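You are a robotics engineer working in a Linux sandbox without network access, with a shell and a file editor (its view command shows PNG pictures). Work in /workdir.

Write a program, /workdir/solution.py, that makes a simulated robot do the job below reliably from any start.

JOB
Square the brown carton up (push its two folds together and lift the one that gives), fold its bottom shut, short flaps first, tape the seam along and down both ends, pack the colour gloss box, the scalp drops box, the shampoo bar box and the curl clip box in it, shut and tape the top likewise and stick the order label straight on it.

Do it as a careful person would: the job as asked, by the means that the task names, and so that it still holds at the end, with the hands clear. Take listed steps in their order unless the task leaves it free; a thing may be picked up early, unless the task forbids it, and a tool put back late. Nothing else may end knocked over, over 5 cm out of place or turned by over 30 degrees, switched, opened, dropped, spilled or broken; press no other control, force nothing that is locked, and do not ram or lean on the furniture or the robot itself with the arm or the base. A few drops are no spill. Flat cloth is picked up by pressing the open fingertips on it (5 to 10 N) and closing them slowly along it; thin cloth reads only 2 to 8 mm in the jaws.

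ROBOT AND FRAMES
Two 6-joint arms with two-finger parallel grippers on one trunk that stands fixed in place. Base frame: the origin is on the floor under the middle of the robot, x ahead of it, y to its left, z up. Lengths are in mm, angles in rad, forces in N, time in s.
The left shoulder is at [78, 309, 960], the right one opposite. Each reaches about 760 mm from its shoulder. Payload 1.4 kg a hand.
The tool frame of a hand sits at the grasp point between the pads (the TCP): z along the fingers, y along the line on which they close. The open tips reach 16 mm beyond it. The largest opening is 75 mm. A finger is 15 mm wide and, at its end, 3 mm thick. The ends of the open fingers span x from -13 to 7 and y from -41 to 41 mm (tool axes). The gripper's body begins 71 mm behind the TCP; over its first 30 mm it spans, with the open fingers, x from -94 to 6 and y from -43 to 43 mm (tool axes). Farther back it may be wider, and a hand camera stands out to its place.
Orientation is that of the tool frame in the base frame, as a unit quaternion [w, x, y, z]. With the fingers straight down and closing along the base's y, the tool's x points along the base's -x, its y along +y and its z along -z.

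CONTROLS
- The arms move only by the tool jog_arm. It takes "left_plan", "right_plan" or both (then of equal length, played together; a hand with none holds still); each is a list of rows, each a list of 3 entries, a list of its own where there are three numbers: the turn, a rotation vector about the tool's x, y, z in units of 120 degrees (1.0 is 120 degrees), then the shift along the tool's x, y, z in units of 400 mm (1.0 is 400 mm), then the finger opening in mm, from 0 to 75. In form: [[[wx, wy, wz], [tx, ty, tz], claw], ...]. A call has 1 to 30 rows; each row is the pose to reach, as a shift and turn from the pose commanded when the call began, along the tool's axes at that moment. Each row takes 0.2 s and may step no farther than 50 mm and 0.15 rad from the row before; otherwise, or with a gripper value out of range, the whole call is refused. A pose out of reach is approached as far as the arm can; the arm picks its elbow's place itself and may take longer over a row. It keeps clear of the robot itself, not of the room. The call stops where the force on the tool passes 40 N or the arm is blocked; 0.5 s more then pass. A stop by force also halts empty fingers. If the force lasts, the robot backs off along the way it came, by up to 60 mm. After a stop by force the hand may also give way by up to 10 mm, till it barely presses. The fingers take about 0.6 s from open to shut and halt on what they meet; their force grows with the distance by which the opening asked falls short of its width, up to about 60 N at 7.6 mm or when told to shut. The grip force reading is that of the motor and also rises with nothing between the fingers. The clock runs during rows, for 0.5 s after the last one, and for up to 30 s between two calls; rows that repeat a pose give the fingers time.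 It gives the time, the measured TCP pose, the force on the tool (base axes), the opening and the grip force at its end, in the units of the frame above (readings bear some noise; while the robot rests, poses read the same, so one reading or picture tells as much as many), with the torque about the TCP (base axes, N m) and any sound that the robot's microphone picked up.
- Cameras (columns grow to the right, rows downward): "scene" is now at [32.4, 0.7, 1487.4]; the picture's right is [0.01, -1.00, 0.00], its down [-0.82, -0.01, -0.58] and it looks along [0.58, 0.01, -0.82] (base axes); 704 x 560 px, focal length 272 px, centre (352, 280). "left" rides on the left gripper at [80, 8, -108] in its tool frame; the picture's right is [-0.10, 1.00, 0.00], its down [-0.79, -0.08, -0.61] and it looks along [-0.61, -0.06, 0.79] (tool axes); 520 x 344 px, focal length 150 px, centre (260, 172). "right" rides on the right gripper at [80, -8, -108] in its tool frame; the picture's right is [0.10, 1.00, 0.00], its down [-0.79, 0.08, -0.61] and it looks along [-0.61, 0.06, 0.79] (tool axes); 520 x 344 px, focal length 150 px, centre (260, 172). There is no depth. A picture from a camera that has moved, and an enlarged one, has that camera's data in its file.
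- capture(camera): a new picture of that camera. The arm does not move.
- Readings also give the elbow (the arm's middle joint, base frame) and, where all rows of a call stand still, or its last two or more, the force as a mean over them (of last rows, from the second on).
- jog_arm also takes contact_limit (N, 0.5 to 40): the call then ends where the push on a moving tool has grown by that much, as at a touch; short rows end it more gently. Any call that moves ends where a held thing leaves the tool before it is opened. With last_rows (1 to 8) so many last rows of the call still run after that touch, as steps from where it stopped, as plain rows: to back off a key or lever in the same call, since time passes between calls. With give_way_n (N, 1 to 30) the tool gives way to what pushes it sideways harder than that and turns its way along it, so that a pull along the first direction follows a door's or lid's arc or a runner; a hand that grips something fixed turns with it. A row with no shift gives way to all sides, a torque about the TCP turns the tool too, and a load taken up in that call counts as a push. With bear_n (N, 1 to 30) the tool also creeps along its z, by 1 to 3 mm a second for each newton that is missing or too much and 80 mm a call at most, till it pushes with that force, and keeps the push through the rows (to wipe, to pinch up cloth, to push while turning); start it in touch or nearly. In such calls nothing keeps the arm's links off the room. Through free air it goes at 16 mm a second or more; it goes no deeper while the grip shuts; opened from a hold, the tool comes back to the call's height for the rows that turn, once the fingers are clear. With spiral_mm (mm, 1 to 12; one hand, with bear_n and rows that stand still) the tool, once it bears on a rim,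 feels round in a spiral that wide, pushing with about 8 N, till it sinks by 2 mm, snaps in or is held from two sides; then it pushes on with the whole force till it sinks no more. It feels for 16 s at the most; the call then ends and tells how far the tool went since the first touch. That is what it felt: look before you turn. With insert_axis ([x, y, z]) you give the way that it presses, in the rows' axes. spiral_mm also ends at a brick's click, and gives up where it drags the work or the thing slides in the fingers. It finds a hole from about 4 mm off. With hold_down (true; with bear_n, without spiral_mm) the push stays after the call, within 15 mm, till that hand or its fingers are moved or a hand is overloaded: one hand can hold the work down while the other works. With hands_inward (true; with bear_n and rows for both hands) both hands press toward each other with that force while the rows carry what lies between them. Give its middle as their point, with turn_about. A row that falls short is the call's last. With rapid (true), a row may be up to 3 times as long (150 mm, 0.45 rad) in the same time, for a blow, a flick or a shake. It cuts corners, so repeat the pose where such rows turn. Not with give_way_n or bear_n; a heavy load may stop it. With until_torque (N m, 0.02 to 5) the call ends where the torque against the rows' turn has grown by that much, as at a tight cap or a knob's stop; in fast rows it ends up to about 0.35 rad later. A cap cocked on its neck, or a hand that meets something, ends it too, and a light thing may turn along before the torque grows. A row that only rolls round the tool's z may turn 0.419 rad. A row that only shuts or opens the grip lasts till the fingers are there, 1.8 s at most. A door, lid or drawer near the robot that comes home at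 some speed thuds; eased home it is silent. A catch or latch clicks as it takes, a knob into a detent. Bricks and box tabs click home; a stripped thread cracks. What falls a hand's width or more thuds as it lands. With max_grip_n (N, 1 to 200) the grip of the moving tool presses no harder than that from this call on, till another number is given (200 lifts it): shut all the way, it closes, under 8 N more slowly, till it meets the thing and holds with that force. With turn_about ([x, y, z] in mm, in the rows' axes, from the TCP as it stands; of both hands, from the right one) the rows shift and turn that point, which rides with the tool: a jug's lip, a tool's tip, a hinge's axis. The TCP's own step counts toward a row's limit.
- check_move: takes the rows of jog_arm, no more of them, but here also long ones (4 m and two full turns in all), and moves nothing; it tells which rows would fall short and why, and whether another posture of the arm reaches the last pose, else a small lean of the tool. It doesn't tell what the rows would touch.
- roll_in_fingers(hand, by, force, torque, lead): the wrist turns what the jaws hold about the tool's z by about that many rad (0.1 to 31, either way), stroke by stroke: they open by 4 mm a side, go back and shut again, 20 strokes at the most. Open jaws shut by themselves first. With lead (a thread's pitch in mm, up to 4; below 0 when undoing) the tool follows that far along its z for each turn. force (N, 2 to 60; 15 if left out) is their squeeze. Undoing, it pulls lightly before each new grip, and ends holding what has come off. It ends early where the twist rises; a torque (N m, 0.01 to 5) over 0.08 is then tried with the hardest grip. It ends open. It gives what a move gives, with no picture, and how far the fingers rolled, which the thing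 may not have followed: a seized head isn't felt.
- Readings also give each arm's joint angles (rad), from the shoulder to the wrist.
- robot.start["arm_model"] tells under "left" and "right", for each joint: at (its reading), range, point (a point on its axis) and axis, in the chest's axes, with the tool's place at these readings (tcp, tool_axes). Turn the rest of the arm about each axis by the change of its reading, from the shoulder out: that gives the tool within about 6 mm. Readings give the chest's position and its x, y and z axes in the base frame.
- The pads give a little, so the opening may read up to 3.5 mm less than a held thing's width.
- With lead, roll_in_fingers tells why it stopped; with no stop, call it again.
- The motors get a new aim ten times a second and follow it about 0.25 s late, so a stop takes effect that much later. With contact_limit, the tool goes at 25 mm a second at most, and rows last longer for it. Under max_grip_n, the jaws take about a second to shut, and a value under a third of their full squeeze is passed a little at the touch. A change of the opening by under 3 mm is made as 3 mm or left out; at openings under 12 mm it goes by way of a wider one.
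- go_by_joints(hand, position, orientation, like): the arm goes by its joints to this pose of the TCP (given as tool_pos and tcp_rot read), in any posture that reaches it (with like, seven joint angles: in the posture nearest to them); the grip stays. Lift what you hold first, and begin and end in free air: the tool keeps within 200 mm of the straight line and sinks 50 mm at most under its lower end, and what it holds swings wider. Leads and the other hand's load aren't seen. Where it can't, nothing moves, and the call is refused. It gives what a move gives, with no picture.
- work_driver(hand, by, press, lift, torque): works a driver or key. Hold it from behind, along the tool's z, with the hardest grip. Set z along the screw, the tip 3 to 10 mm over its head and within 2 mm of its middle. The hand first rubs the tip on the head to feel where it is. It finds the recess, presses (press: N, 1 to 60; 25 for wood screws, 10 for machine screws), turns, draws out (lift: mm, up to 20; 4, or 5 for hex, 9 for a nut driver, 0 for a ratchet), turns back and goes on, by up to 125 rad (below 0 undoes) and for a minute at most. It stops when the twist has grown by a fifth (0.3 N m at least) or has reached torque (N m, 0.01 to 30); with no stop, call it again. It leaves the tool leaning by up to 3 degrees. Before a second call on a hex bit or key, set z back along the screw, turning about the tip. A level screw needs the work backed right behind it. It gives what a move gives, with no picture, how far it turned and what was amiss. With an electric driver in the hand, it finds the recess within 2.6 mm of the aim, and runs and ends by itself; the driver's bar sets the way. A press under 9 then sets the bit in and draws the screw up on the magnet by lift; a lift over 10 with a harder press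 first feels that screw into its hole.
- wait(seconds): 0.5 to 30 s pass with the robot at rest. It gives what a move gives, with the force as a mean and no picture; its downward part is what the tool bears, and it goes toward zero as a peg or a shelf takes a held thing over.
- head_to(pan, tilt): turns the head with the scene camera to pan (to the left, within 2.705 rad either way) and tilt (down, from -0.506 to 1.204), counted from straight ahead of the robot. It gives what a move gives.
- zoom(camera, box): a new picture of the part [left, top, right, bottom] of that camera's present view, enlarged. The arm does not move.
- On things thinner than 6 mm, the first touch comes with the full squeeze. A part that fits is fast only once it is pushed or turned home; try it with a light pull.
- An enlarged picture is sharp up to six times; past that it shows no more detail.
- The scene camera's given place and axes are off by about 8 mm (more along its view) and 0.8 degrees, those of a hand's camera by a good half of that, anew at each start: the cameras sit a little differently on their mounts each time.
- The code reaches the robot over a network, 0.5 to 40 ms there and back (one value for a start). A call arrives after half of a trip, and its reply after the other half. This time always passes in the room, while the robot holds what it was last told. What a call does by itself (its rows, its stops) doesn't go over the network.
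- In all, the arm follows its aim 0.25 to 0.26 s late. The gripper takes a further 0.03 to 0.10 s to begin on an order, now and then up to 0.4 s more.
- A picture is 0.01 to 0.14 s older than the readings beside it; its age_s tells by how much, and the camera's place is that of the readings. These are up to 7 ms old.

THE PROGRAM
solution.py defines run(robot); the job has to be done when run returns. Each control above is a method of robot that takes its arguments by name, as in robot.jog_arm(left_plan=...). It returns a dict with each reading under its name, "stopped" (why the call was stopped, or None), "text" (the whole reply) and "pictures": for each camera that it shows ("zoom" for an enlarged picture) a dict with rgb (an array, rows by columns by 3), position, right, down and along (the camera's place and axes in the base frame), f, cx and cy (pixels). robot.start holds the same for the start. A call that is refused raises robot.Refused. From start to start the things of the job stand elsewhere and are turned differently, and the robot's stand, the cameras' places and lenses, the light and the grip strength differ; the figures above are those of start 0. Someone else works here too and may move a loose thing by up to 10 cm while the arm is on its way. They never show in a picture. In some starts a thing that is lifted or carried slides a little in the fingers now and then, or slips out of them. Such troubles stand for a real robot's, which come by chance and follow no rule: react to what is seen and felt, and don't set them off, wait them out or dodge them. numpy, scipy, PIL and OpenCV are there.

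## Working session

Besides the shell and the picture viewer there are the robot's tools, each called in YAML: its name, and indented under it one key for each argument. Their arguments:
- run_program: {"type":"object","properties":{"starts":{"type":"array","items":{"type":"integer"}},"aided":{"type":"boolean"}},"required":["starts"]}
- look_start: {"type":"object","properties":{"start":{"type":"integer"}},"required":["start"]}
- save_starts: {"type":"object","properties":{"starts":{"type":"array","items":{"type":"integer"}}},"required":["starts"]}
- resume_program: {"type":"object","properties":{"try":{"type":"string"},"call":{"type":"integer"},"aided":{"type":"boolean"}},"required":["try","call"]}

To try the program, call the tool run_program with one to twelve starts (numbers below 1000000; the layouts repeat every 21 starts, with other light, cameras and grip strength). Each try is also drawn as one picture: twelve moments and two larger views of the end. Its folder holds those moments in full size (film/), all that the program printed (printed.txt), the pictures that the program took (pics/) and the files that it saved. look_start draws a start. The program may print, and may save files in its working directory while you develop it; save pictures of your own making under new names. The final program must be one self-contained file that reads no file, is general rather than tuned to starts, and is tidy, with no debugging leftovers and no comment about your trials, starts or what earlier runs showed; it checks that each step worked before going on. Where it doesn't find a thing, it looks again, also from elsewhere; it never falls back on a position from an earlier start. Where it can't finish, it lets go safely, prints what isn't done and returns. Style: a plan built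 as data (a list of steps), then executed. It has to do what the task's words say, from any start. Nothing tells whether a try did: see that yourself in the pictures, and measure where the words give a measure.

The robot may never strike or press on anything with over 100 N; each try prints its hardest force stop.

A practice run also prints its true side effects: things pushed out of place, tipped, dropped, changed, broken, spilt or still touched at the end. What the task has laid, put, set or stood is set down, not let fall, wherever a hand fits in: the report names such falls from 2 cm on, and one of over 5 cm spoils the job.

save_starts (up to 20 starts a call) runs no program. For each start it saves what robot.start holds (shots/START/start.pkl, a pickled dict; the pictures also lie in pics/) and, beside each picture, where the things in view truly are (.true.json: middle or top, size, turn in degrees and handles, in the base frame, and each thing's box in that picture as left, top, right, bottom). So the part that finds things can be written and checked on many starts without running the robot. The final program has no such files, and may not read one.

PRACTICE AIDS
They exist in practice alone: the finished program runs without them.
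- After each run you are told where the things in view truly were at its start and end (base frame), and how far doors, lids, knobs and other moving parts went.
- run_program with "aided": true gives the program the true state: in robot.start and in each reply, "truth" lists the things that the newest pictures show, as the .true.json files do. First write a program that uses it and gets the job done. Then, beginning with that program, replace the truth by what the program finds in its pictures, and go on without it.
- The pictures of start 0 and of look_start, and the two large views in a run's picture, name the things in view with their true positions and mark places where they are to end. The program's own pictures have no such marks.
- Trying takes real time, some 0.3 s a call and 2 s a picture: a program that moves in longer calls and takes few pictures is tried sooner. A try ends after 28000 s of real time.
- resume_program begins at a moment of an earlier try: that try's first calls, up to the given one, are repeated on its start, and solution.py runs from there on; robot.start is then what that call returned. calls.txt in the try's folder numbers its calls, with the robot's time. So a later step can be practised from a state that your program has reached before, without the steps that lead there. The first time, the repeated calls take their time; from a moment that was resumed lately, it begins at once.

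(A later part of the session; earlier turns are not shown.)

```bash
cd /workdir && cat src/10_geometry.py src/20_arms.py
```

```text
"""Makes up a flat carton, packs four boxes in it, tapes it shut and labels it.

Lengths are in mm, forces in N, and angles in degrees except those of the joints.
"""
from contextlib import suppress
from dataclasses import dataclass, field, replace
from functools import lru_cache
from itertools import combinations, product

import cv2
import numpy as np
from scipy import ndimage, optimize, sparse
from scipy.spatial.transform import Rotation

# ---------------------------------------------------------------- geometry

EX, EY, EZ = np.eye(3)
ZERO = np.zeros(3)


class Failed(Exception):
    """A step did not come out as it should."""


def vec(*values):
    return np.array(values, float)


def norm(v):
    return float(np.linalg.norm(v))


def unit(v):
    return np.asarray(v, float) / norm(v)


def sin(degrees):
    return np.sin(np.radians(degrees))


def cos(degrees):
    return np.cos(np.radians(degrees))


def heading(degrees):
    return vec(cos(degrees), sin(degrees), 0)


def azimuth(v):
    return float(np.degrees(np.arctan2(v[1], v[0])))


def wrap(degrees, period=360):
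    return (degrees + period / 2) % period - period / 2


def level(v):
    return vec(v[0], v[1], 0)


def rot(axis, degrees):
    return Rotation.from_rotvec(unit(axis) * np.radians(degrees)).as_matrix()


def rotvec(R):
    return Rotation.from_matrix(R).as_rotvec()


def turned(v):
    return Rotation.from_rotvec(v).as_matrix()


def frame(z, x=None, y=None):
    """Axes with the given z, and x or y as near to the given one as can be."""
    z = unit(z)
    if x is None:
        x = np.cross(y, z)
    x = unit(x - z * (z @ x))
    return np.column_stack([x, np.cross(z, x), z])


@dataclass
class Solid:
    """A box in space: its middle, its axes as columns, and its size along them."""
    centre: np.ndarray
    axes: np.ndarray
    size: np.ndarray

    def at(self, x, y, z):
        return self.centre + self.axes @ vec(x, y, z)

    @property
    def yaw(self):
        return azimuth(self.axes[:, 0])

    def corners(self):
        return self.centre + np.array(list(product((-0.5, 0.5), repeat=3))) * self.size @ self.axes.T

    def outline(self):
        """Points along the edges, as spheres of no size."""
        corners = self.corners()
        points = np.concatenate([np.linspace(corners[i], corners[i | bit], int(side / 20) + 2)
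                                 for bit, side in zip((4, 2, 1), self.size) for i in range(8) if not i & bit])
        return np.column_stack([points, np.zeros(len(points))])


def standing(x, y, floor, yaw, size):
    return Solid(vec(x, y, floor + size[2] / 2), rot(EZ, yaw), vec(*size))


def gaps(spheres, solids):
    """Distance of each sphere (x, y, z, radius) from the nearest of the solids."""
    centres, axes, sizes = (np.array([getattr(s, k) for s in solids]) for k in ("centre", "axes", "size"))
    d = np.abs((spheres[None, :, :3] - centres[:, None]) @ axes) - sizes[:, None] / 2
    return (np.linalg.norm(np.maximum(d, 0), axis=2) + np.minimum(d.max(2), 0)).min(0) - spheres[:, 3]


def clearance(solids, others):
    return float(gaps(np.vstack([solid.outline() for solid in solids]), others).min())


def best_of(options, score):
    """The option that scores highest; score is told the best so far, and may give up on an option that cannot beat it."""
    best, high = None, -np.inf
    for option in options:
        value = score(option, high)
        if value > high:
            best, high = option, value
    return best, high


# ---------------------------------------------------------------- the arms

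SIDE = {"left": 1, "right": -1}
OTHER = {"left": "right", "right": "left"}
DOWN = np.diag([-1.0, 1.0, -1.0])
LOW = vec(-2.583, -1.536, 0.30, -1.536, 0.035, -2.059)
HIGH = vec(3.019, 2.059, 3.054, 1.536, 3.107, 2.059)
STIFFNESS = vec(80, 80, 80, 10, 10, 10)
FRICTION = np.radians([0.42, 1.3, 1.3, 1.4, 1.0, 0.7])
SAG = np.radians([0.04, 0.04, 0.04, 0.5, 0.9, 0.9])
UPPER_ARM, FOREARM, FOREARM_RISE = 264.0, np.hypot(245, 60), np.arctan2(60, 245)
TIP = 16.0
OPEN = 75.0


def shoulder_of(hand):
    return vec(60, 300 * SIDE[hand], 960)


def inverse(hand, p, R):
    """Joint angles for a tool pose; beyond reach the elbow's angle comes out under its limit."""
    s = SIDE[hand]
    z = R[:, 2]
    w = p - 166.3 * z - 44 * R[:, 0] - shoulder_of(hand)
    yaw = np.arctan2(w[1], w[0])
    out, across = vec(np.cos(yaw), np.sin(yaw), 0), vec(-np.sin(yaw), np.cos(yaw), 0)
    pitch = np.arctan2(-z[2], z @ out)
    r, h = np.hypot(w[0], w[1]) - 20 - 74 * np.cos(pitch), w[2] + 74 * np.sin(pitch)
    span = np.hypot(r, h)
    shoulder = np.arctan2(r, h) - np.arccos(np.clip((UPPER_ARM**2 + span**2 - FOREARM**2) / (2 * UPPER_ARM * span), -1, 1))
    fore = FOREARM_RISE - np.arctan2(h - UPPER_ARM * np.cos(shoulder), r - UPPER_ARM * np.sin(shoulder))
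    elbow = fore - shoulder + np.pi / 2 - max(0.0, span - UPPER_ARM - FOREARM) / 100
    x0 = -np.sin(pitch) * out - np.cos(pitch) * EZ
    roll = np.arctan2(-R[:, 1] @ x0, R[:, 0] @ x0)
    return vec(-s * yaw, shoulder, elbow, pitch - fore, np.pi / 2 + s * np.arcsin(np.clip(z @ across, -1, 1)), -s * roll)


def turn_about(axis, angle):
    R, i, j = np.eye(3), (axis + 1) % 3, (axis + 2) % 3
    R[i, i] = R[j, j] = np.cos(angle)
    R[j, i] = np.sin(angle)
    R[i, j] = -R[j, i]
    return R


def chain(hand, q):
    """Tool position and axes, and a point on and the direction of each joint's axis."""
    s = SIDE[hand]
    R0 = turn_about(2, -s * q[0])
    R1 = R0 @ turn_about(1, q[1])
    R2 = R1 @ turn_about(1, q[2] - np.pi / 2)
    R3 = R2 @ turn_about(1, q[3])
    R4 = R3 @ turn_about(2, s * (q[4] - np.pi / 2))
    R5 = R4 @ turn_about(0, -s * q[5])
    base = shoulder_of(hand)
    shoulder = base + 20 * R0[:, 0]
    elbow = shoulder + UPPER_ARM * R1[:, 2]
    wrist = elbow + R2 @ vec(245, 0, 60)
    hub = wrist + 74 * R3[:, 0]
    tcp = hub + R5 @ vec(166.3, 0, -44)
    axes = np.array([-s * EZ, R0[:, 1], R0[:, 1], R0[:, 1], s * R3[:, 2], -s * R4[:, 0]])
    return tcp, np.column_stack([-R5[:, 2], R5[:, 1], R5[:, 0]]), np.array([base, shoulder, elbow, wrist, hub, hub]), axes


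def jacobian(hand, q):
    tcp, _, points, axes = chain(hand, q)
    return np.vstack([np.cross(axes, tcp - points).T / 1000, axes.T])


def droop(hand, q):
    """How far the gears, behind the readings, give way to the arm's own weight."""
    tcp, R, points, axes = chain(hand, q)
    centres = [*(points[1:4] + points[2:5]) / 2, tcp + R @ vec(-40, 0, -110)]
    torque = np.zeros(6)
    for centre, weight, joints in zip(centres, (12.8, 9.8, 4.4, 7.4), (2, 3, 4, 6)):
        torque[:joints] += (axes * np.cross((centre - points) / 1000, -weight * EZ)).sum(1)[:joints]
    return SAG * torque


@dataclass
class Way:
    """A waypoint: TCP position, tool axes, opening, and the force and torque to exert there. None keeps the last."""
    p: np.ndarray = None
    R: np.ndarray = None
    grip: float = None
    force: np.ndarray = None
    torque: np.ndarray = None

    def after(self, last):
        return replace(last, **{k: v for k, v in vars(self).items() if v is not None})

    def toward(self, other, f):
        R = self.R @ Rotation.from_rotvec(rotvec(self.R.T @ other.R) * f).as_matrix()
        return Way(self.p + f * (other.p - self.p), R, other.grip,
                   self.force + f * (other.force - self.force), self.torque + f * (other.torque - self.torque))

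    def moved(self, shift, force=None):
        return replace(self, p=self.p + shift, force=self.force if force is None else force)

    @property
    def tip(self):
        return self.p + TIP * self.R[:, 2]


def tip_at(point, R, grip=0.0, force=ZERO):
    return Way(point - TIP * R[:, 2], R, grip, force, np.cross(TIP * R[:, 2], force) / 1000)


def touching(point, way, R, push=0.0):
    """The shut fingertips on a face, pushing this way into it; a push under 0 is a gap of so many mm."""
    local = way @ R
    corner = vec(4.0 if local[0] > 0 else -9.0, np.copysign(3.0, local[1]), 0)
    return tip_at(point - (corner @ local + max(-push, 0)) * way, R, force=max(push, 0) * way)


@dataclass
class Load:
    """What a hand holds, in tool axes: its weight, its centre of mass and spheres that wrap it."""
    weight: float = 0.0
    centre: np.ndarray = field(default_factory=lambda: ZERO)
    spheres: np.ndarray = field(default_factory=lambda: np.empty((0, 4)))


@lru_cache(maxsize=None)
def hand_spheres(hand, grip):
    """Spheres that wrap the fingers (from the tips on), the gripper and its camera, in tool axes."""
    finger = [(-3, 2, 11, 6), (-3, 3, 0, 8), (-5, 5, -15, 10), (-6, 7, -34, 12), (-24, 7, -38, 11), (-8, 11, -56, 15), (-34, 11, -58, 15), (-60, 9, -63, 12)]
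    fingers = [(x, s * (grip / 2 + y), z, r) for x, y, z, r in finger for s in (1, -1)]
    body = [(x, y, -88, 22) for x in (-76, -44, -12) for y in (-26, 0, 26)]
    motor = [(-44, 0, -125, 36), (-44, 0, -166, 40)]
    camera = [(80, 8 * SIDE[hand], -108, 20), (52, 4 * SIDE[hand], -112, 14), (22, 0, -112, 16)]
    return np.array(fingers + body + motor + camera, float)


class Arm:
    """One arm's true state, and what its soft joints must be told to get where they should be.

    Apart from what they sag, its true joint angles lie by zero off their readings, and the whole arm by shift off its drawing.
    """

    def __init__(self, hand, reading):
        self.hand, self.zero, self.shift = hand, np.zeros(6), ZERO
        self.band = np.array([-FRICTION, FRICTION])
        self.sense = np.zeros(6, int)
        self.load = Load()
        self.goal = Way(None, DOWN, OPEN, ZERO, ZERO)
        self.read(reading)
        self.command = self.reading.copy()
        self.goal = replace(self.goal, p=self.p, R=self.R)

    def read(self, reading):
        self.reading = np.delete(reading[self.hand + "_joint angles"], 2)
        self.width = reading[self.hand + "_width"]
        q = self.reading + self.zero
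        self.q = q + droop(self.hand, q) - SAG * self.effort(self.goal, q)
        self.p, self.R = self.pose(self.q)

    def pose(self, q):
        p, R = chain(self.hand, q)[:2]
        return p + self.shift, R

    def solve(self, way):
        return inverse(self.hand, way.p - self.shift, way.R)

    def within(self, q, room):
        return np.clip(q, LOW + self.zero + room, HIGH + self.zero - room)

    def margin(self, way):
        """How far the joint nearest to a limit is from it at this waypoint."""
        q = self.solve(way) - self.zero
        return float(min((q - LOW).min(), (HIGH - q).min()))

    @property
    def tip(self):
        return self.p + TIP * self.R[:, 2]

    def spheres(self, q, grip):
        tcp, R, (_, shoulder, elbow, wrist, _, _), _ = chain(self.hand, q)
        local = np.vstack([hand_spheres(self.hand, round(grip)), self.load.spheres])
        links = [(*(wrist + f * (elbow - wrist)), 48) for f in (0, 0.25, 0.5, 0.75, 1)] + [(*(elbow + shoulder) / 2, 50)]
        return np.vstack([np.column_stack([tcp + local[:, :3] @ R.T, local[:, 3]]), links]) + np.r_[self.shift, 0]

    def spheres_at(self, way):
        return self.spheres(self.solve(way), way.grip)

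    def effort(self, way, q):
        """The joints' torques that bear the load and exert the force wanted."""
        up = self.load.weight * EZ
        return jacobian(self.hand, q).T @ np.r_[way.force + up, way.torque + np.cross(way.R @ self.load.centre / 1000, up)]

    def lead(self, way, q):
        """By how much a command must differ from the true joint angles, were there no friction."""
        return self.effort(way, q) * (1 / STIFFNESS + SAG) - droop(self.hand, q) - self.zero

    def commands(self, ways):
        """Joint commands that lead the waypoints by what friction and force take."""
        at, out = self.q.copy(), []
        for way in ways:
            q = self.solve(way)
            moves = np.abs(q - at) > 0.0015
            self.sense = np.where(moves, np.sign(q - at), self.sense).astype(int)
            at = np.where(moves, q, at)
            friction = np.where(self.sense > 0, self.band[1], np.where(self.sense < 0, self.band[0], 0))
            out.append(np.clip(at + friction + self.lead(way, q), LOW + 0.015, HIGH - 0.015))
        return out

    def learn(self, before):
        """After a move through free air: take the lag of each joint that slid as its friction."""
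        lag = self.command - self.q - self.lead(self.goal, self.q)
        short = (self.solve(self.goal) - self.q) * self.sense > 0
        for j, sense in enumerate(self.sense):
            if sense and (short[j] or abs(self.q[j] - before[j]) > 0.003):
                self.band[int(sense > 0), j] = sense * np.clip(sense * lag[j], 0, 2.2 * FRICTION[j])

    def miss(self):
        return norm(self.p - self.goal.p), np.degrees(norm(rotvec(self.R.T @ self.goal.R)))


def apart(a, b):
    """The gap between two sets of spheres."""
    return float((np.linalg.norm(a[:, None, :3] - b[None, :, :3], axis=2) - a[:, None, 3] - b[None, :, 3]).min())


class Router:
    """Finds a way through free air for one arm, in joint space."""
    STRIDE = 0.06

    def __init__(self, arm, goal, solids, other=None):
        self.arm, self.solids, self.other = arm, solids, other
        self.clear = 28.0
        self.grips = {arm.goal.grip, goal.grip}
        self.start, self.end = arm.solve(arm.goal), arm.solve(goal)
        self.ends = [(s[:, :3], self.gaps(s)) for s in map(self.spheres, (self.start, self.end))]

    def spheres(self, q):
        return np.vstack([self.arm.spheres(q, grip) for grip in self.grips])

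    def gaps(self, spheres):
        gap = gaps(spheres, self.solids)
        if self.other is not None:
            between = np.linalg.norm(spheres[:, None, :3] - self.other[None, :, :3], axis=2) - self.other[None, :, 3]
            gap = np.minimum(gap, between.min(1) - spheres[:, 3])
        return gap

    def free(self, q):
        """Clear of everything; near either end of the way, by as little as the end itself is."""
        spheres = self.spheres(q)
        need = np.min([gap - 4 + 0.15 * np.linalg.norm(spheres[:, :3] - at, axis=1) for at, gap in self.ends], 0)
        return bool((self.gaps(spheres) >= np.minimum(need, self.clear)).all())

    def line(self, a, b):
        n = int(np.abs(b - a).max() / self.STRIDE) + 1
        return [a + (b - a) * k / n for k in range(1, n + 1)]

    def open(self, *nodes):
        return all(self.free(q) for a, b in zip(nodes, nodes[1:]) for q in self.line(a, b))

    def retreats(self, q):
        """Postures that lie a clear stretch up or back from this one."""
        p, R = self.arm.pose(q)
        shifts = [d * r for r in (50, 110, 180) for d in (EZ, -R[:, 2], unit(EZ - R[:, 2]))]
        postures = (self.arm.within(self.arm.solve(Way(p + shift, R)), 0.1) for shift in shifts)
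        return [q] + [r for r in postures if self.open(q, r)]

    def nodes(self):
        if self.open(self.start, self.end):
            return [self.start, self.end]
        firsts, lasts = self.retreats(self.start), self.retreats(self.end)

        def length(vias):
            return np.abs(np.diff([self.start, *vias, self.end], axis=0)).max(1).sum()

        for vias in sorted(product(firsts, lasts), key=length)[:40]:
            if self.open(*vias):
                return [self.start, *vias, self.end]
        rng = np.random.default_rng(0)
        for spread in np.linspace(0.2, 1.0, 250):
            a, b = firsts[rng.integers(len(firsts))], lasts[rng.integers(len(lasts))]
            via = self.arm.within(a + rng.random() * (b - a) + spread * rng.normal(size=6) * vec(0.7, 0.6, 0.6, 0.8, 0.6, 0.4), 0.1)
            if self.free(via) and self.open(a, via, b):
                return [self.start, a, via, b, self.end]
        return None

    def path(self):
        nodes = self.nodes()
        if nodes is None:
            self.clear = 10.0
            nodes = self.nodes()
        return nodes and [q for a, b in zip(nodes, nodes[1:]) if norm(b - a) > 1e-6 for q in self.line(a, b)] + [self.end]


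class Body:
    """Moves the two arms."""

    def __init__(self, robot):
        self.robot = robot
        self.last = robot.start
        self.arms = {hand: Arm(hand, self.last) for hand in SIDE}
        self.left, self.right = self.arms["left"], self.arms["right"]

    def take(self, reply):
        self.last = reply
        for arm in self.arms.values():
            arm.read(reply)
        return reply

    def spheres(self):
        return np.vstack([arm.spheres(arm.q, arm.width) for arm in self.arms.values()])

    def wait(self, seconds):
        self.take(self.robot.wait(seconds=seconds))

    def play(self, rows, **options):
        """Send joint commands with openings, cut up to suit the limits of a row and of a call."""
        def told(h, q):
            return chain(h, q)[:2]

        poses = {h: [told(h, self.arms[h].command) + (None, self.arms[h].command)] for h in rows}
        for row in zip(*rows.values()):
            parts = 1
            for h, (q, _) in zip(rows, row):
                (p, R), (p0, R0) = told(h, q), poses[h][-1][:2]
                parts = max(parts, int(norm(p - p0) / 46) + 1, int(norm(rotvec(R0.T @ R)) / 0.14) + 1)
            for h, (q, grip) in zip(rows, row):
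                poses[h] += [told(h, part) + (grip, part) for part in np.linspace(poses[h][-1][3], q, parts + 1)[1:]]
        done, total = 0, len(poses[next(iter(rows))]) - 1
        while done < total:
            end = done + 1
            while end < min(done + 30, total) and all(np.trace(ps[done][1].T @ ps[end + 1][1]) > -0.5 for ps in poses.values()):
                end += 1
            plans = {}
            for h, ps in poses.items():
                p0, R0 = ps[done][:2]
                plans[h + "_plan"] = [[(rotvec(R0.T @ R) / np.radians(120)).tolist(), (R0.T @ (p - p0) / 400).tolist(), float(grip)]
                                      for p, R, grip, _ in ps[done + 1:end + 1]]
            stopped = self.take(self.robot.jog_arm(**plans, **options))["stopped"]
            for h, ps in poses.items():
                self.arms[h].command = self.arms[h].reading.copy() if stopped else ps[end][3]
            if stopped:
                return False
            done = end
        return True

    def move(self, left=None, right=None, step=35, turn=7, hold=0, exact=0, **options):
        """Straight from waypoint to waypoint, by at most step and turn a row; with exact, set right at the end so many times."""
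        paths = {}
        for h, ways in (("left", left), ("right", right)):
            if ways is not None:
                paths[h] = [self.arms[h].goal]
                for way in ways if isinstance(ways, list) else [ways]:
                    paths[h].append(way.after(paths[h][-1]))
        fine = {h: [] for h in paths}
        for i in range(1, max(map(len, paths.values()))):
            legs = {h: (path[min(i - 1, len(path) - 1)], path[min(i, len(path) - 1)]) for h, path in paths.items()}
            n = max(int(max(norm(b.p - a.p) / step, np.degrees(norm(rotvec(a.R.T @ b.R))) / turn, norm(b.force - a.force) / 3) - 1e-6) + 1
                    for a, b in legs.values())
            for h, (a, b) in legs.items():
                fine[h] += [a.toward(b, k / n) for k in range(1, n + 1)]
        for _ in range(exact + 1):
            before, rows = {h: self.arms[h].q.copy() for h in fine}, {}
            for h, ways in fine.items():
                ways = ways + ways[-1:] * max(hold, 2 if exact else 0)
                rows[h] = list(zip(self.arms[h].commands(ways), (way.grip for way in ways)))
                self.arms[h].goal = ways[-1]
            if not self.play(rows, **options):
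                return False
            if exact:
                for h in fine:
                    self.arms[h].learn(before[h])
            if all(off < 1.5 and turned < 0.7 for off, turned in (self.arms[h].miss() for h in fine)):
                break
            fine = {h: ways[-1:] for h, ways in fine.items()}
        return True

    def follow(self, paths, goals, exact):
        """Along paths in joint space, all ending together."""
        n = max(len(path) for path in paths.values()) * 2 // 3 + 1
        ways = {}
        for h, path in paths.items():
            ways[h] = [Way(*self.arms[h].pose(path[int(np.ceil(len(path) * k / n)) - 1]), goals[h].grip if 3 * k > n else None, ZERO, ZERO)
                       for k in range(1, n)] + [goals[h]]
        free = self.move(**ways, step=46, turn=8)
        for h in paths:
            self.remind(h)
        if not free or any(self.arms[h].miss()[0] > 30 for h in paths):
            raise Failed("an arm was held up on its way")
        if exact:
            self.move(**{h: Way() for h in paths}, exact=exact)

    def remind(self, hand):
        """Give the arm its command as a whole: a row that falls short leaves it aiming elsewhere."""
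        q = self.arms[hand].command
        p, R = chain(hand, q)[:2]
        with suppress(self.robot.Refused):
            self.take(self.robot.go_by_joints(hand=hand, position=p.tolist(), like=np.insert(q, 2, 0).tolist(),
                                              orientation=np.roll(Rotation.from_matrix(R).as_quat(), 1).tolist()))

    def travel(self, solids, exact=0, **goals):
        """Through free air, round the solids and round each other."""
        goals = {h: way.after(replace(self.arms[h].goal, force=ZERO, torque=ZERO)) for h, way in goals.items()}
        now = {h: arm.spheres_at(arm.goal) for h, arm in self.arms.items()}
        if len(goals) == 2:
            paths = {h: Router(self.arms[h], goals[h], solids).path() for h in goals}
            if all(paths.values()):
                spheres = [[self.arms[h].spheres(path[int(f * (len(path) - 1))], goals[h].grip) for h, path in paths.items()]
                           for f in np.linspace(0, 1, 25)]
                between = [apart(*pair) for pair in spheres]
                if min(between) >= min(35, between[0] - 2, between[-1] - 2):
                    return self.follow(paths, goals, exact)
        for order in (list(goals), list(goals)[::-1])[:len(goals)]:
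            there, paths = dict(now), {}
            for h in order:
                paths[h] = Router(self.arms[h], goals[h], solids, there[OTHER[h]]).path()
                there[h] = self.arms[h].spheres_at(goals[h])
            if all(paths.values()):
                for h in order:
                    self.follow({h: paths[h]}, goals, exact)
                return None
        raise Failed("no free way for the arm")

    def ease(self, hand, stations, enough=-np.inf):
        """How comfortably the arm takes these waypoints, each among its solids: 1 with room to spare, 0 at a limit or in touch.

        The fingertips may touch, and the rest of the fingers needs less room than the hand.
        """
        ease = min(self.arms[hand].margin(way) for way, _ in stations) / 0.3
        for way, solids in stations:
            if ease > enough and solids:
                gap = gaps(self.arms[hand].spheres_at(way), solids)
                ease = min(ease, gap[6:16].min() / 12, gap[16:].min() / 25)
        return ease
```

```bash
cd /workdir && cat src/30_things.py src/40_eyes.py src/60_job.py src/62_survey.py
```

```text
# ---------------------------------------------------------------- the things of the job

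TABLE = 740.0
LENGTH, WIDTH, HEIGHT, BOARD, FLAP = 220.0, 150.0, 96.0, 3.5, 76.0
WALLS = ("front", "right", "back", "left")
BOTTOM, TOP = -1, 1
BOXES = {"colour gloss box": (36, 125, 36), "scalp drops box": (36, 100, 36), "shampoo bar box": (50, 70, 30), "curl clip box": (45, 65, 25)}
TRUNK = [standing(0, 0, 0, 0, (100, 100, 1550)), standing(10, 0, 832, 0, (304, 864, 29))]


@dataclass
class Carton:
    """Its axes run along the front wall from right to left, from front to back, and from bottom to top.

    The angle between its walls is 2 when it is flat; a flap's angle is 0 in line with its wall and 90 when shut.
    """
    centre: np.ndarray
    axes: np.ndarray
    angle: float = 90.0
    flaps: dict = field(default_factory=lambda: dict.fromkeys(product(WALLS, (BOTTOM, TOP)), 0.0))

    @property
    def along(self):
        return self.axes[:, 0]

    def creases(self):
        """The middles of the four creases between the walls, from the front wall's left end round."""
        long, short = LENGTH * self.along, WIDTH * (sin(self.angle) * self.axes[:, 1] - cos(self.angle) * self.along)
        return [self.centre + (i * long + j * short) / 2 for i, j in ((1, -1), (-1, -1), (-1, 1), (1, 1))]

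    def wall(self, name):
        """A wall, with its x along it, its y inward and its z toward the top."""
        k = WALLS.index(name)
        a, b = (self.creases() * 2)[k:k + 2]
        axes = frame(self.axes[:, 2], x=a - b)
        return Solid((a + b) / 2 - axes[:, 1] * BOARD / 2, axes, vec(norm(a - b), BOARD, HEIGHT - (0, 8)[k % 2]))

    def hinge(self, name, end):
        """The middle of a flap's crease, the way its wall runs on from there, and the way inward."""
        wall = self.wall(name)
        return wall.at(0, 0, end * wall.size[2] / 2), end * wall.axes[:, 2], wall.axes[:, 1]

    def on_flap(self, name, end, angle, radius, off=0.0):
        """A point so far from a flap's crease and so far off its outer face, with the flap at this angle."""
        point, on, inward = self.hinge(name, end)
        return point + radius * (cos(angle) * on + sin(angle) * inward) + (BOARD / 2 + off) * (sin(angle) * on - cos(angle) * inward)

    def flap(self, name, end):
        wall, point = self.wall(name), self.hinge(name, end)[0]
        middle = self.on_flap(name, end, self.flaps[name, end], FLAP / 2, -BOARD / 2)
        return Solid(middle, frame(middle - point, x=wall.axes[:, 0]), vec(wall.size[0] - 4, BOARD, FLAP))

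    def solids(self):
        return [self.wall(name) for name in WALLS] + [self.flap(*key) for key in self.flaps]

    def floor(self):
        return min(solid.corners()[:, 2].min() for solid in self.solids())

    def put(self, xy, axes=None, **changes):
        """The same carton at rest on the table somewhere else."""
        there = replace(self, centre=vec(xy[0], xy[1], 0), axes=self.axes if axes is None else axes, **changes)
        return replace(there, centre=there.centre + (TABLE - there.floor()) * EZ)

    def folded(self, names, end, angle):
        return replace(self, flaps={**self.flaps, **{(name, end): angle for name in names}})

    def sheared(self, angle):
        """At another angle, with the front wall where it is."""
        there = replace(self, angle=angle)
        return replace(there, centre=self.centre + self.creases()[0] - there.creases()[0])


# The tape gun, in its own axes: from the handle to the roller, toward the blade's side, and up as it lies.
GUN_SIZE, GUN_WEIGHT, GUN_MASS_CENTRE = vec(307, 125, 58), 4.5, vec(18, -2, -2)
HANDLE, ROLL, ROLLER, ROLLER_RADIUS = vec(-50, -17.5, -4), vec(36, 9, 0), vec(141.5, -50, 0), 12.0
GUN_SPHERES = np.array([(u, -17.5, -4, 22) for u in range(-135, -30, 25)] + [(*(ROLL + 30 * heading(a)), 33) for a in range(0, 360, 60)]
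                       + [(141.5, -50, n, 13) for n in (-16, 0, 16)] + [(100, -30, -18, 18), (122, -35, -14, 17), (122, -32, 12, 15)])


def gun_parts(gun):
    parts = (((-89, -17.5, -4), (128, 22, 40)), (ROLL, (100, 100, 58)), ((110, -35, 0), (87, 55, 58)))
    return [Solid(gun.at(*middle), gun.axes, vec(*size)) for middle, size in parts]


# ---------------------------------------------------------------- the cameras

@dataclass
class Picture:
    """A picture with its camera's place, and its axes (right, down, along) as columns."""
    camera: str
    rgb: np.ndarray
    p: np.ndarray
    R: np.ndarray
    f: float
    c: np.ndarray

    @classmethod
    def given(cls, camera, shot):
        return cls(camera, np.asarray(shot["rgb"], np.uint8), vec(*shot["position"]),
                   frame(shot["along"], x=vec(*shot["right"])), shot["f"], vec(shot["cx"], shot["cy"]) - 0.5)

    @property
    def size(self):
        return np.array(self.rgb.shape[1::-1])

    def depth(self, points):
        return (points - self.p) @ self.R[:, 2]

    def pixels(self, points):
        d = (points - self.p) @ self.R
        return self.c + self.f * d[..., :2] / np.maximum(d[..., 2:], 1)

    def meets(self, pixels, height):
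        """Where the rays through these pixels come to this height."""
        rays = (pixels - self.c) / self.f @ self.R[:, :2].T + self.R[:, 2]
        return self.p + rays * (height - self.p[2]) / rays[..., 2:]

    def covered(self, spheres):
        """The pixels in which any of the spheres shows."""
        mask = np.zeros(self.rgb.shape[:2], np.uint8)
        ring = np.array([heading(a) for a in range(0, 360, 30)])
        for *centre, radius in spheres:
            if self.depth(vec(*centre)) > radius + 2:
                rim = centre + radius * ring @ frame(centre - self.p, y=self.R[:, 1]).T
                cv2.fillConvexPoly(mask, np.clip(self.pixels(rim), -9999, 9999).astype(np.int32), 1)
        return mask > 0


class Eyes:
    """Takes pictures and tells where they were truly taken from."""

    def __init__(self, body):
        self.body = body
        self.whole = {camera: Picture.given(camera, shot) for camera, shot in body.robot.start["pictures"].items()}
        self.mounts = {"scene": (ZERO, np.eye(3))}
        for hand, arm in body.arms.items():
            p, R = chain(hand, arm.reading)[:2]
            self.mounts[hand] = (self.whole[hand].p - p) @ R, R.T @ self.whole[hand].R

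    def placed(self, picture):
        bearer = self.body.arms.get(picture.camera, self.whole["scene"])
        offset, axes = self.mounts[picture.camera]
        return replace(picture, p=bearer.p + bearer.R @ offset, R=bearer.R @ axes)

    def turn_head(self, pan, tilt):
        self.body.take(self.body.robot.head_to(pan=pan, tilt=tilt))
        self.whole["scene"] = Picture.given("scene", self.body.robot.capture(camera="scene")["pictures"]["scene"])
        return self.placed(self.whole["scene"])

    def look(self, camera, target=None, span=None):
        """A new picture: the whole view, or one so many mm wide round the target."""
        if camera in SIDE:
            self.body.wait(0.5)
        if target is None:
            shot = self.body.robot.capture(camera=camera)["pictures"][camera]
        else:
            whole = self.placed(self.whole[camera])
            half = whole.size / 2 * np.clip(span * whole.f / max(whole.depth(target), 1) / whole.size[0], 1 / 6, 1)
            middle = np.clip(whole.pixels(target), half, whole.size - half)
            box = np.r_[middle - half, middle + half].round().astype(int).tolist()
            shot = self.body.robot.zoom(camera=camera, box=box)["pictures"]["zoom"]
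        return self.placed(Picture.given(camera, shot))


def landmarks(picture, hidden):
    """Marks that can be told again from elsewhere: their rays in the camera's axes, and what they look like.

    They are sought in a stereographic copy, where a wide lens does not stretch them.
    """
    scale = 2 * picture.f * (1.0 if picture.camera == "scene" else 2.2)
    rim = (np.array(list(product((0, 0.5, 1), repeat=2))) * picture.size - picture.c) / picture.f
    rim = scale * rim / (1 + np.sqrt(1 + (rim**2).sum(1, keepdims=True)))

    def rays(xy):
        s = (xy + rim.min(0)) / scale
        n = (s**2).sum(-1, keepdims=True)
        return np.concatenate([2 * s, 1 - n], -1) / (1 + n)

    grid = rays(np.stack(np.meshgrid(*map(np.arange, np.ptp(rim, axis=0))), -1))
    source = (grid[..., :2] / grid[..., 2:] * picture.f + picture.c).astype(np.float32)
    grey = cv2.remap(cv2.cvtColor(picture.rgb, cv2.COLOR_RGB2GRAY), source, None, cv2.INTER_CUBIC)
    mask = cv2.erode(cv2.remap(255 * (~hidden).astype(np.uint8), source, None, cv2.INTER_NEAREST), np.ones((9, 9), np.uint8))
    marks, looks = cv2.SIFT_create(2500, contrastThreshold=0.02, enable_precise_upscale=True).detectAndCompute(grey, mask)
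    if looks is None:
        return np.empty((0, 3)), np.empty((0, 128), np.float32)
    return rays(np.array([mark.pt for mark in marks])), np.sqrt(looks / looks.sum(1, keepdims=True))


def skew(p, ray, other_p, other_ray):
    """By what angle two rays miss each other."""
    base = (other_p - p) / np.linalg.norm(other_p - p, axis=-1, keepdims=True)
    normal, other_normal = np.cross(base, ray), np.cross(base, other_ray)
    return (normal * other_ray).sum(-1) / np.sqrt((normal**2 + other_normal**2).sum(-1) + 1e-4)


def pair_up(pictures, marks):
    """The marks seen in two pictures from different places: the two pictures' numbers and the two rays."""
    pairs = []
    for a, b in combinations(range(len(pictures)), 2):
        if norm(pictures[a].p - pictures[b].p) < 60 or min(len(marks[a][0]), len(marks[b][0])) < 8:
            continue
        unlike = 1 - marks[a][1] @ marks[b][1].T
        i, j = np.arange(len(unlike)), unlike.argmin(1)
        best, second = np.partition(unlike, 1, axis=1)[:, :2].T
        rays, other_rays = marks[a][0], marks[b][0][j]
        good = (unlike.argmin(0)[j] == i) & (best < 0.6 * second) & (best < 0.12)
        good &= np.abs(skew(pictures[a].p, rays @ pictures[a].R.T, pictures[b].p, other_rays @ pictures[b].R.T)) < 0.17
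        if good.sum() >= 8:
            pairs.append((np.full(good.sum(), a), np.full(good.sum(), b), rays[good], other_rays[good]))
    if not pairs:
        raise Failed("the cameras show nothing in common")
    return [np.concatenate(part) for part in zip(*pairs)]


def adjust(poses, doubt, pairs):
    """The errors, each about as large as its doubt, for which the cameras' poses make the pairs of rays meet; and how many then do."""
    a, b, rays, other_rays = pairs
    x = np.zeros(len(doubt))
    columns = np.hstack([6 * a[:, None] + np.arange(6), 6 * b[:, None] + np.arange(6)]).ravel()
    for slack in (0.08, 0.05, 0.03, 0.015, 0.008, 0.004, 0.003, 0.002, 0.002, 0.002):
        p, R = poses(x * doubt)
        nudged = [poses((x + 0.01 * step) * doubt) for step in np.eye(len(x))]
        motion = np.array([np.hstack([p2 - p, rotvec(R2 @ R.transpose(0, 2, 1))]).ravel() for p2, R2 in nudged]).T / 0.01
        u, v = np.einsum("nij,nj->ni", R[a], rays), np.einsum("nij,nj->ni", R[b], other_rays)
        miss = skew(p[a], u, p[b], v)
        by_shift = [(skew(p[a] + 1e-3 * axis, u, p[b], v) - miss) / 1e-3 for axis in np.eye(3)]
        by_turn = [(skew(p[a], u + 1e-6 * np.cross(axis, u), p[b], v) - miss) / 1e-6 for axis in np.eye(3)]
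        by_other_turn = [(skew(p[a], u, p[b], v + 1e-6 * np.cross(axis, v)) - miss) / 1e-6 for axis in np.eye(3)]
        weight = 1 / (1 + (miss / slack)**2) / slack / 3
        slopes = np.column_stack(by_shift + by_turn + [-s for s in by_shift] + by_other_turn) * weight[:, None]
        J = sparse.csr_matrix((slopes.ravel(), columns, np.arange(0, slopes.size + 1, 12)), shape=(len(miss), 6 * len(p)))
        x -= np.linalg.solve(motion.T @ (J.T @ J).toarray() @ motion + np.eye(len(x)), motion.T @ (J.T @ (miss * weight)) + x)
    met = np.abs(miss) < 0.004
    return x * doubt, np.bincount(np.r_[a[met], b[met]], minlength=len(p))


def calibrate(eyes, shots):
    """Find the errors of the joints, of the arms' places and of the cameras' mounts from pictures of the same things.

    Each shot is a picture, the joint readings of the arm that took it, and its landmarks.
    """
    arms, pictures = eyes.body.arms, [picture for picture, _, _ in shots]
    mount_doubt, arm_doubt = vec(3, 3, 3, 0.007, 0.007, 0.007), vec(0.012, 0.012, 0.012, 0.05, 0.04, 0.04, 10, 10, 6)
    doubt = np.r_[2 * mount_doubt, mount_doubt, mount_doubt, arm_doubt, arm_doubt]

    def errors(x):
        parts = np.split(x, (6, 12, 18, 27))
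        mounts = {camera: (eyes.mounts[camera][0] + e[:3], turned(e[3:]) @ eyes.mounts[camera][1]) for camera, e in zip(("scene", *SIDE), parts)}
        return mounts, {hand: (arms[hand].zero + e[:6], arms[hand].shift + e[6:]) for hand, e in zip(SIDE, parts[3:])}

    def poses(x):
        mounts, joints = errors(x)
        out = []
        for picture, reading, _ in shots:
            p, R = eyes.whole["scene"].p, eyes.whole["scene"].R
            if picture.camera in SIDE:
                zero, shift = joints[picture.camera]
                p, R = chain(picture.camera, reading + zero + droop(picture.camera, reading))[:2]
                p = p + shift
            out.append((p + R @ mounts[picture.camera][0], R @ mounts[picture.camera][1]))
        return [np.array(part) for part in zip(*out)]

    x, met = adjust(poses, doubt, pair_up(pictures, [marks for _, _, marks in shots]))
    eyes.mounts, joints = errors(x)
    for hand, arm in arms.items():
        arm.zero, arm.shift = joints[hand]
        arm.read(eyes.body.last)
        arm.goal = replace(arm.goal, p=arm.p, R=arm.R)
    return met
# ---------------------------------------------------------------- the job

PARKED = {hand: Way(vec(170, 560 * side, 1000), rot(EZ, 60 * side) @ DOWN) for hand, side in SIDE.items()}


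class Job:
    """What is known of the table, and the means to look and to move."""

    def __init__(self, robot):
        self.body = Body(robot)
        self.eyes = Eyes(self.body)
        self.things = {}
        self.carton = self.gun = self.held = None

    def solids(self, *without):
        solids = TRUNK + [solid for name, solid in self.things.items() if name not in without]
        return solids + ([] if "carton" in without else self.carton.solids()) + ([] if "gun" in without or self.held else gun_parts(self.gun))

    def travel(self, exact=0, without=(), **goals):
        self.body.travel(self.solids(*without), exact, **goals)

    def aims(self, hand, stations, options):
        """Of these tool axes, the ones that the arm takes most easily; stations gives the waypoints for each, among their solids."""
        eases = [(min(self.body.ease(hand, stations(R), 0.0), 1.0) - R[2, 2] / 20, R) for R in options]
        return sorted(eases, key=lambda pair: -pair[0])

    def aim(self, hand, stations, options):
        ease, R = self.aims(hand, stations, options)[0]
        log("aim", hand, round(ease, 2), R[:, 2].round(2).tolist(), R[:, 0].round(2).tolist())
        return R

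    def aim_both(self, stations, options, together=slice(None)):
        """Tool axes for each hand, such that the hands also keep apart at the stations that they take together."""
        ranked = {h: [(ease, R, [self.body.arms[h].spheres_at(way)[6:] for way, _ in stations(h, R)[together]])
                      for ease, R in self.aims(h, lambda R: stations(h, R), options[h] if isinstance(options, dict) else options)[:60]] for h in SIDE}

        def score(pair, high):
            ease = min(pair[0][0], pair[1][0])
            return ease if ease <= high else min(ease, *(apart(a, b) / 25 for a, b in zip(pair[0][2], pair[1][2])))

        pair, ease = best_of(product(*ranked.values()), score)
        log("aim both", round(ease, 2), [(round(e, 2), R[:, 2].round(2).tolist(), R[:, 0].round(2).tolist()) for e, R, _ in pair])
        return {h: choice[1] for h, choice in zip(SIDE, pair)}


@lru_cache(maxsize=None)
def downward(most):
    """Tool axes that lean by up to so much from straight down, to all sides and at every roll."""
    leans = [(0, 0)] + [(lean, side) for lean in range(12, most + 1, 12) for side in np.linspace(0, 360, 6 + lean // 4, endpoint=False)]
    return [rot(heading(side + 90), -lean) @ rot(EZ, roll) @ DOWN for lean, side in leans for roll in range(0, 360, 30)]


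def astride(across, leans=range(-60, 61, 5)):
    """Tool axes that close along this level line, at any lean."""
    return [frame(rot(across, lean) @ -EZ, y=side * across) for lean in leans for side in (1, -1)]


# ---------------------------------------------------------------- the first look round

# Joint angles that show the table from many sides and tell each joint's error from the others', well above what lies there.
POSTURES = {
    "left": [(-0.17, 1.2, 0.63, 1.24, 0.41, 0.94), (0.65, 0.6, 0.86, 1.3, 1.88, 1.24), (1.05, 0.82, 0.94, 1.23, 2.56, 1.65),
             (0.08, 0.31, 2.66, -1.27, 0.78, 1.67), (0.52, -0.03, 2.76, -1.2, 1.46, 1.48), (-0.1, 0.48, 2.34, -1.15, 0.32, -1.11),
             (0.19, 0.12, 2.8, -1.2, 0.72, -1.73), (1.13, 0.95, 1.13, 1.23, 2.78, -0.91), (1.05, 0.77, 1.2, 1.23, 2.18, -0.58),
             (0.29, 0.54, 1.44, 1.2, 1.06, -1.67)],
    "right": [(-0.62, 0.75, 1.43, 1.29, 0.66, 0.88), (-0.55, 0.41, 2.07, 1.02, 0.35, 1.37), (0.73, 0.9, 0.85, 1.14, 2.18, 0.29),
              (0.76, 0.84, 0.61, 0.91, 2.85, 1.85), (-0.04, 0.09, 2.51, -1.25, 0.61, 1.37), (0.81, -0.22, 2.81, -1.15, 2.08, 0.88),
              (0.24, -0.02, 2.81, -1.29, 2.4, -0.73), (1.11, 0.28, 2.61, -0.99, 2.8, -1.69), (0.72, 0.55, 1.76, 1.19, 2.91, -1.71),
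              (0.11, 0.36, 1.23, 1.32, 1.51, -1.21)]}
UNSEEN = TRUNK + [standing(800, 0, 0, 0, (1150, 2000, 835)), standing(800, -250, 0, 0, (440, 700, 1030))]


def find_own_errors(job):
    body, eyes = job.body, job.eyes

    def shot(picture):
        arm = body.arms.get(picture.camera)
        return picture, arm and arm.reading, landmarks(picture, picture.covered(body.spheres()))

    body.travel(UNSEEN, **PARKED)
    eyes.turn_head(-0.15, 0.95)
    shots = [shot(eyes.look("scene", vec(*spot), 620)) for spot in ((720, -230, 860), (560, 100, 770), (500, -420, 760))]
    for hand, postures in POSTURES.items():
        for q in postures:
            body.travel(UNSEEN, **{hand: Way(*body.arms[hand].pose(q))})
            shots.append(shot(eyes.look(hand)))
        body.travel(UNSEEN, **{hand: PARKED[hand]})
    met = calibrate(eyes, shots)
    log('met', met)
```

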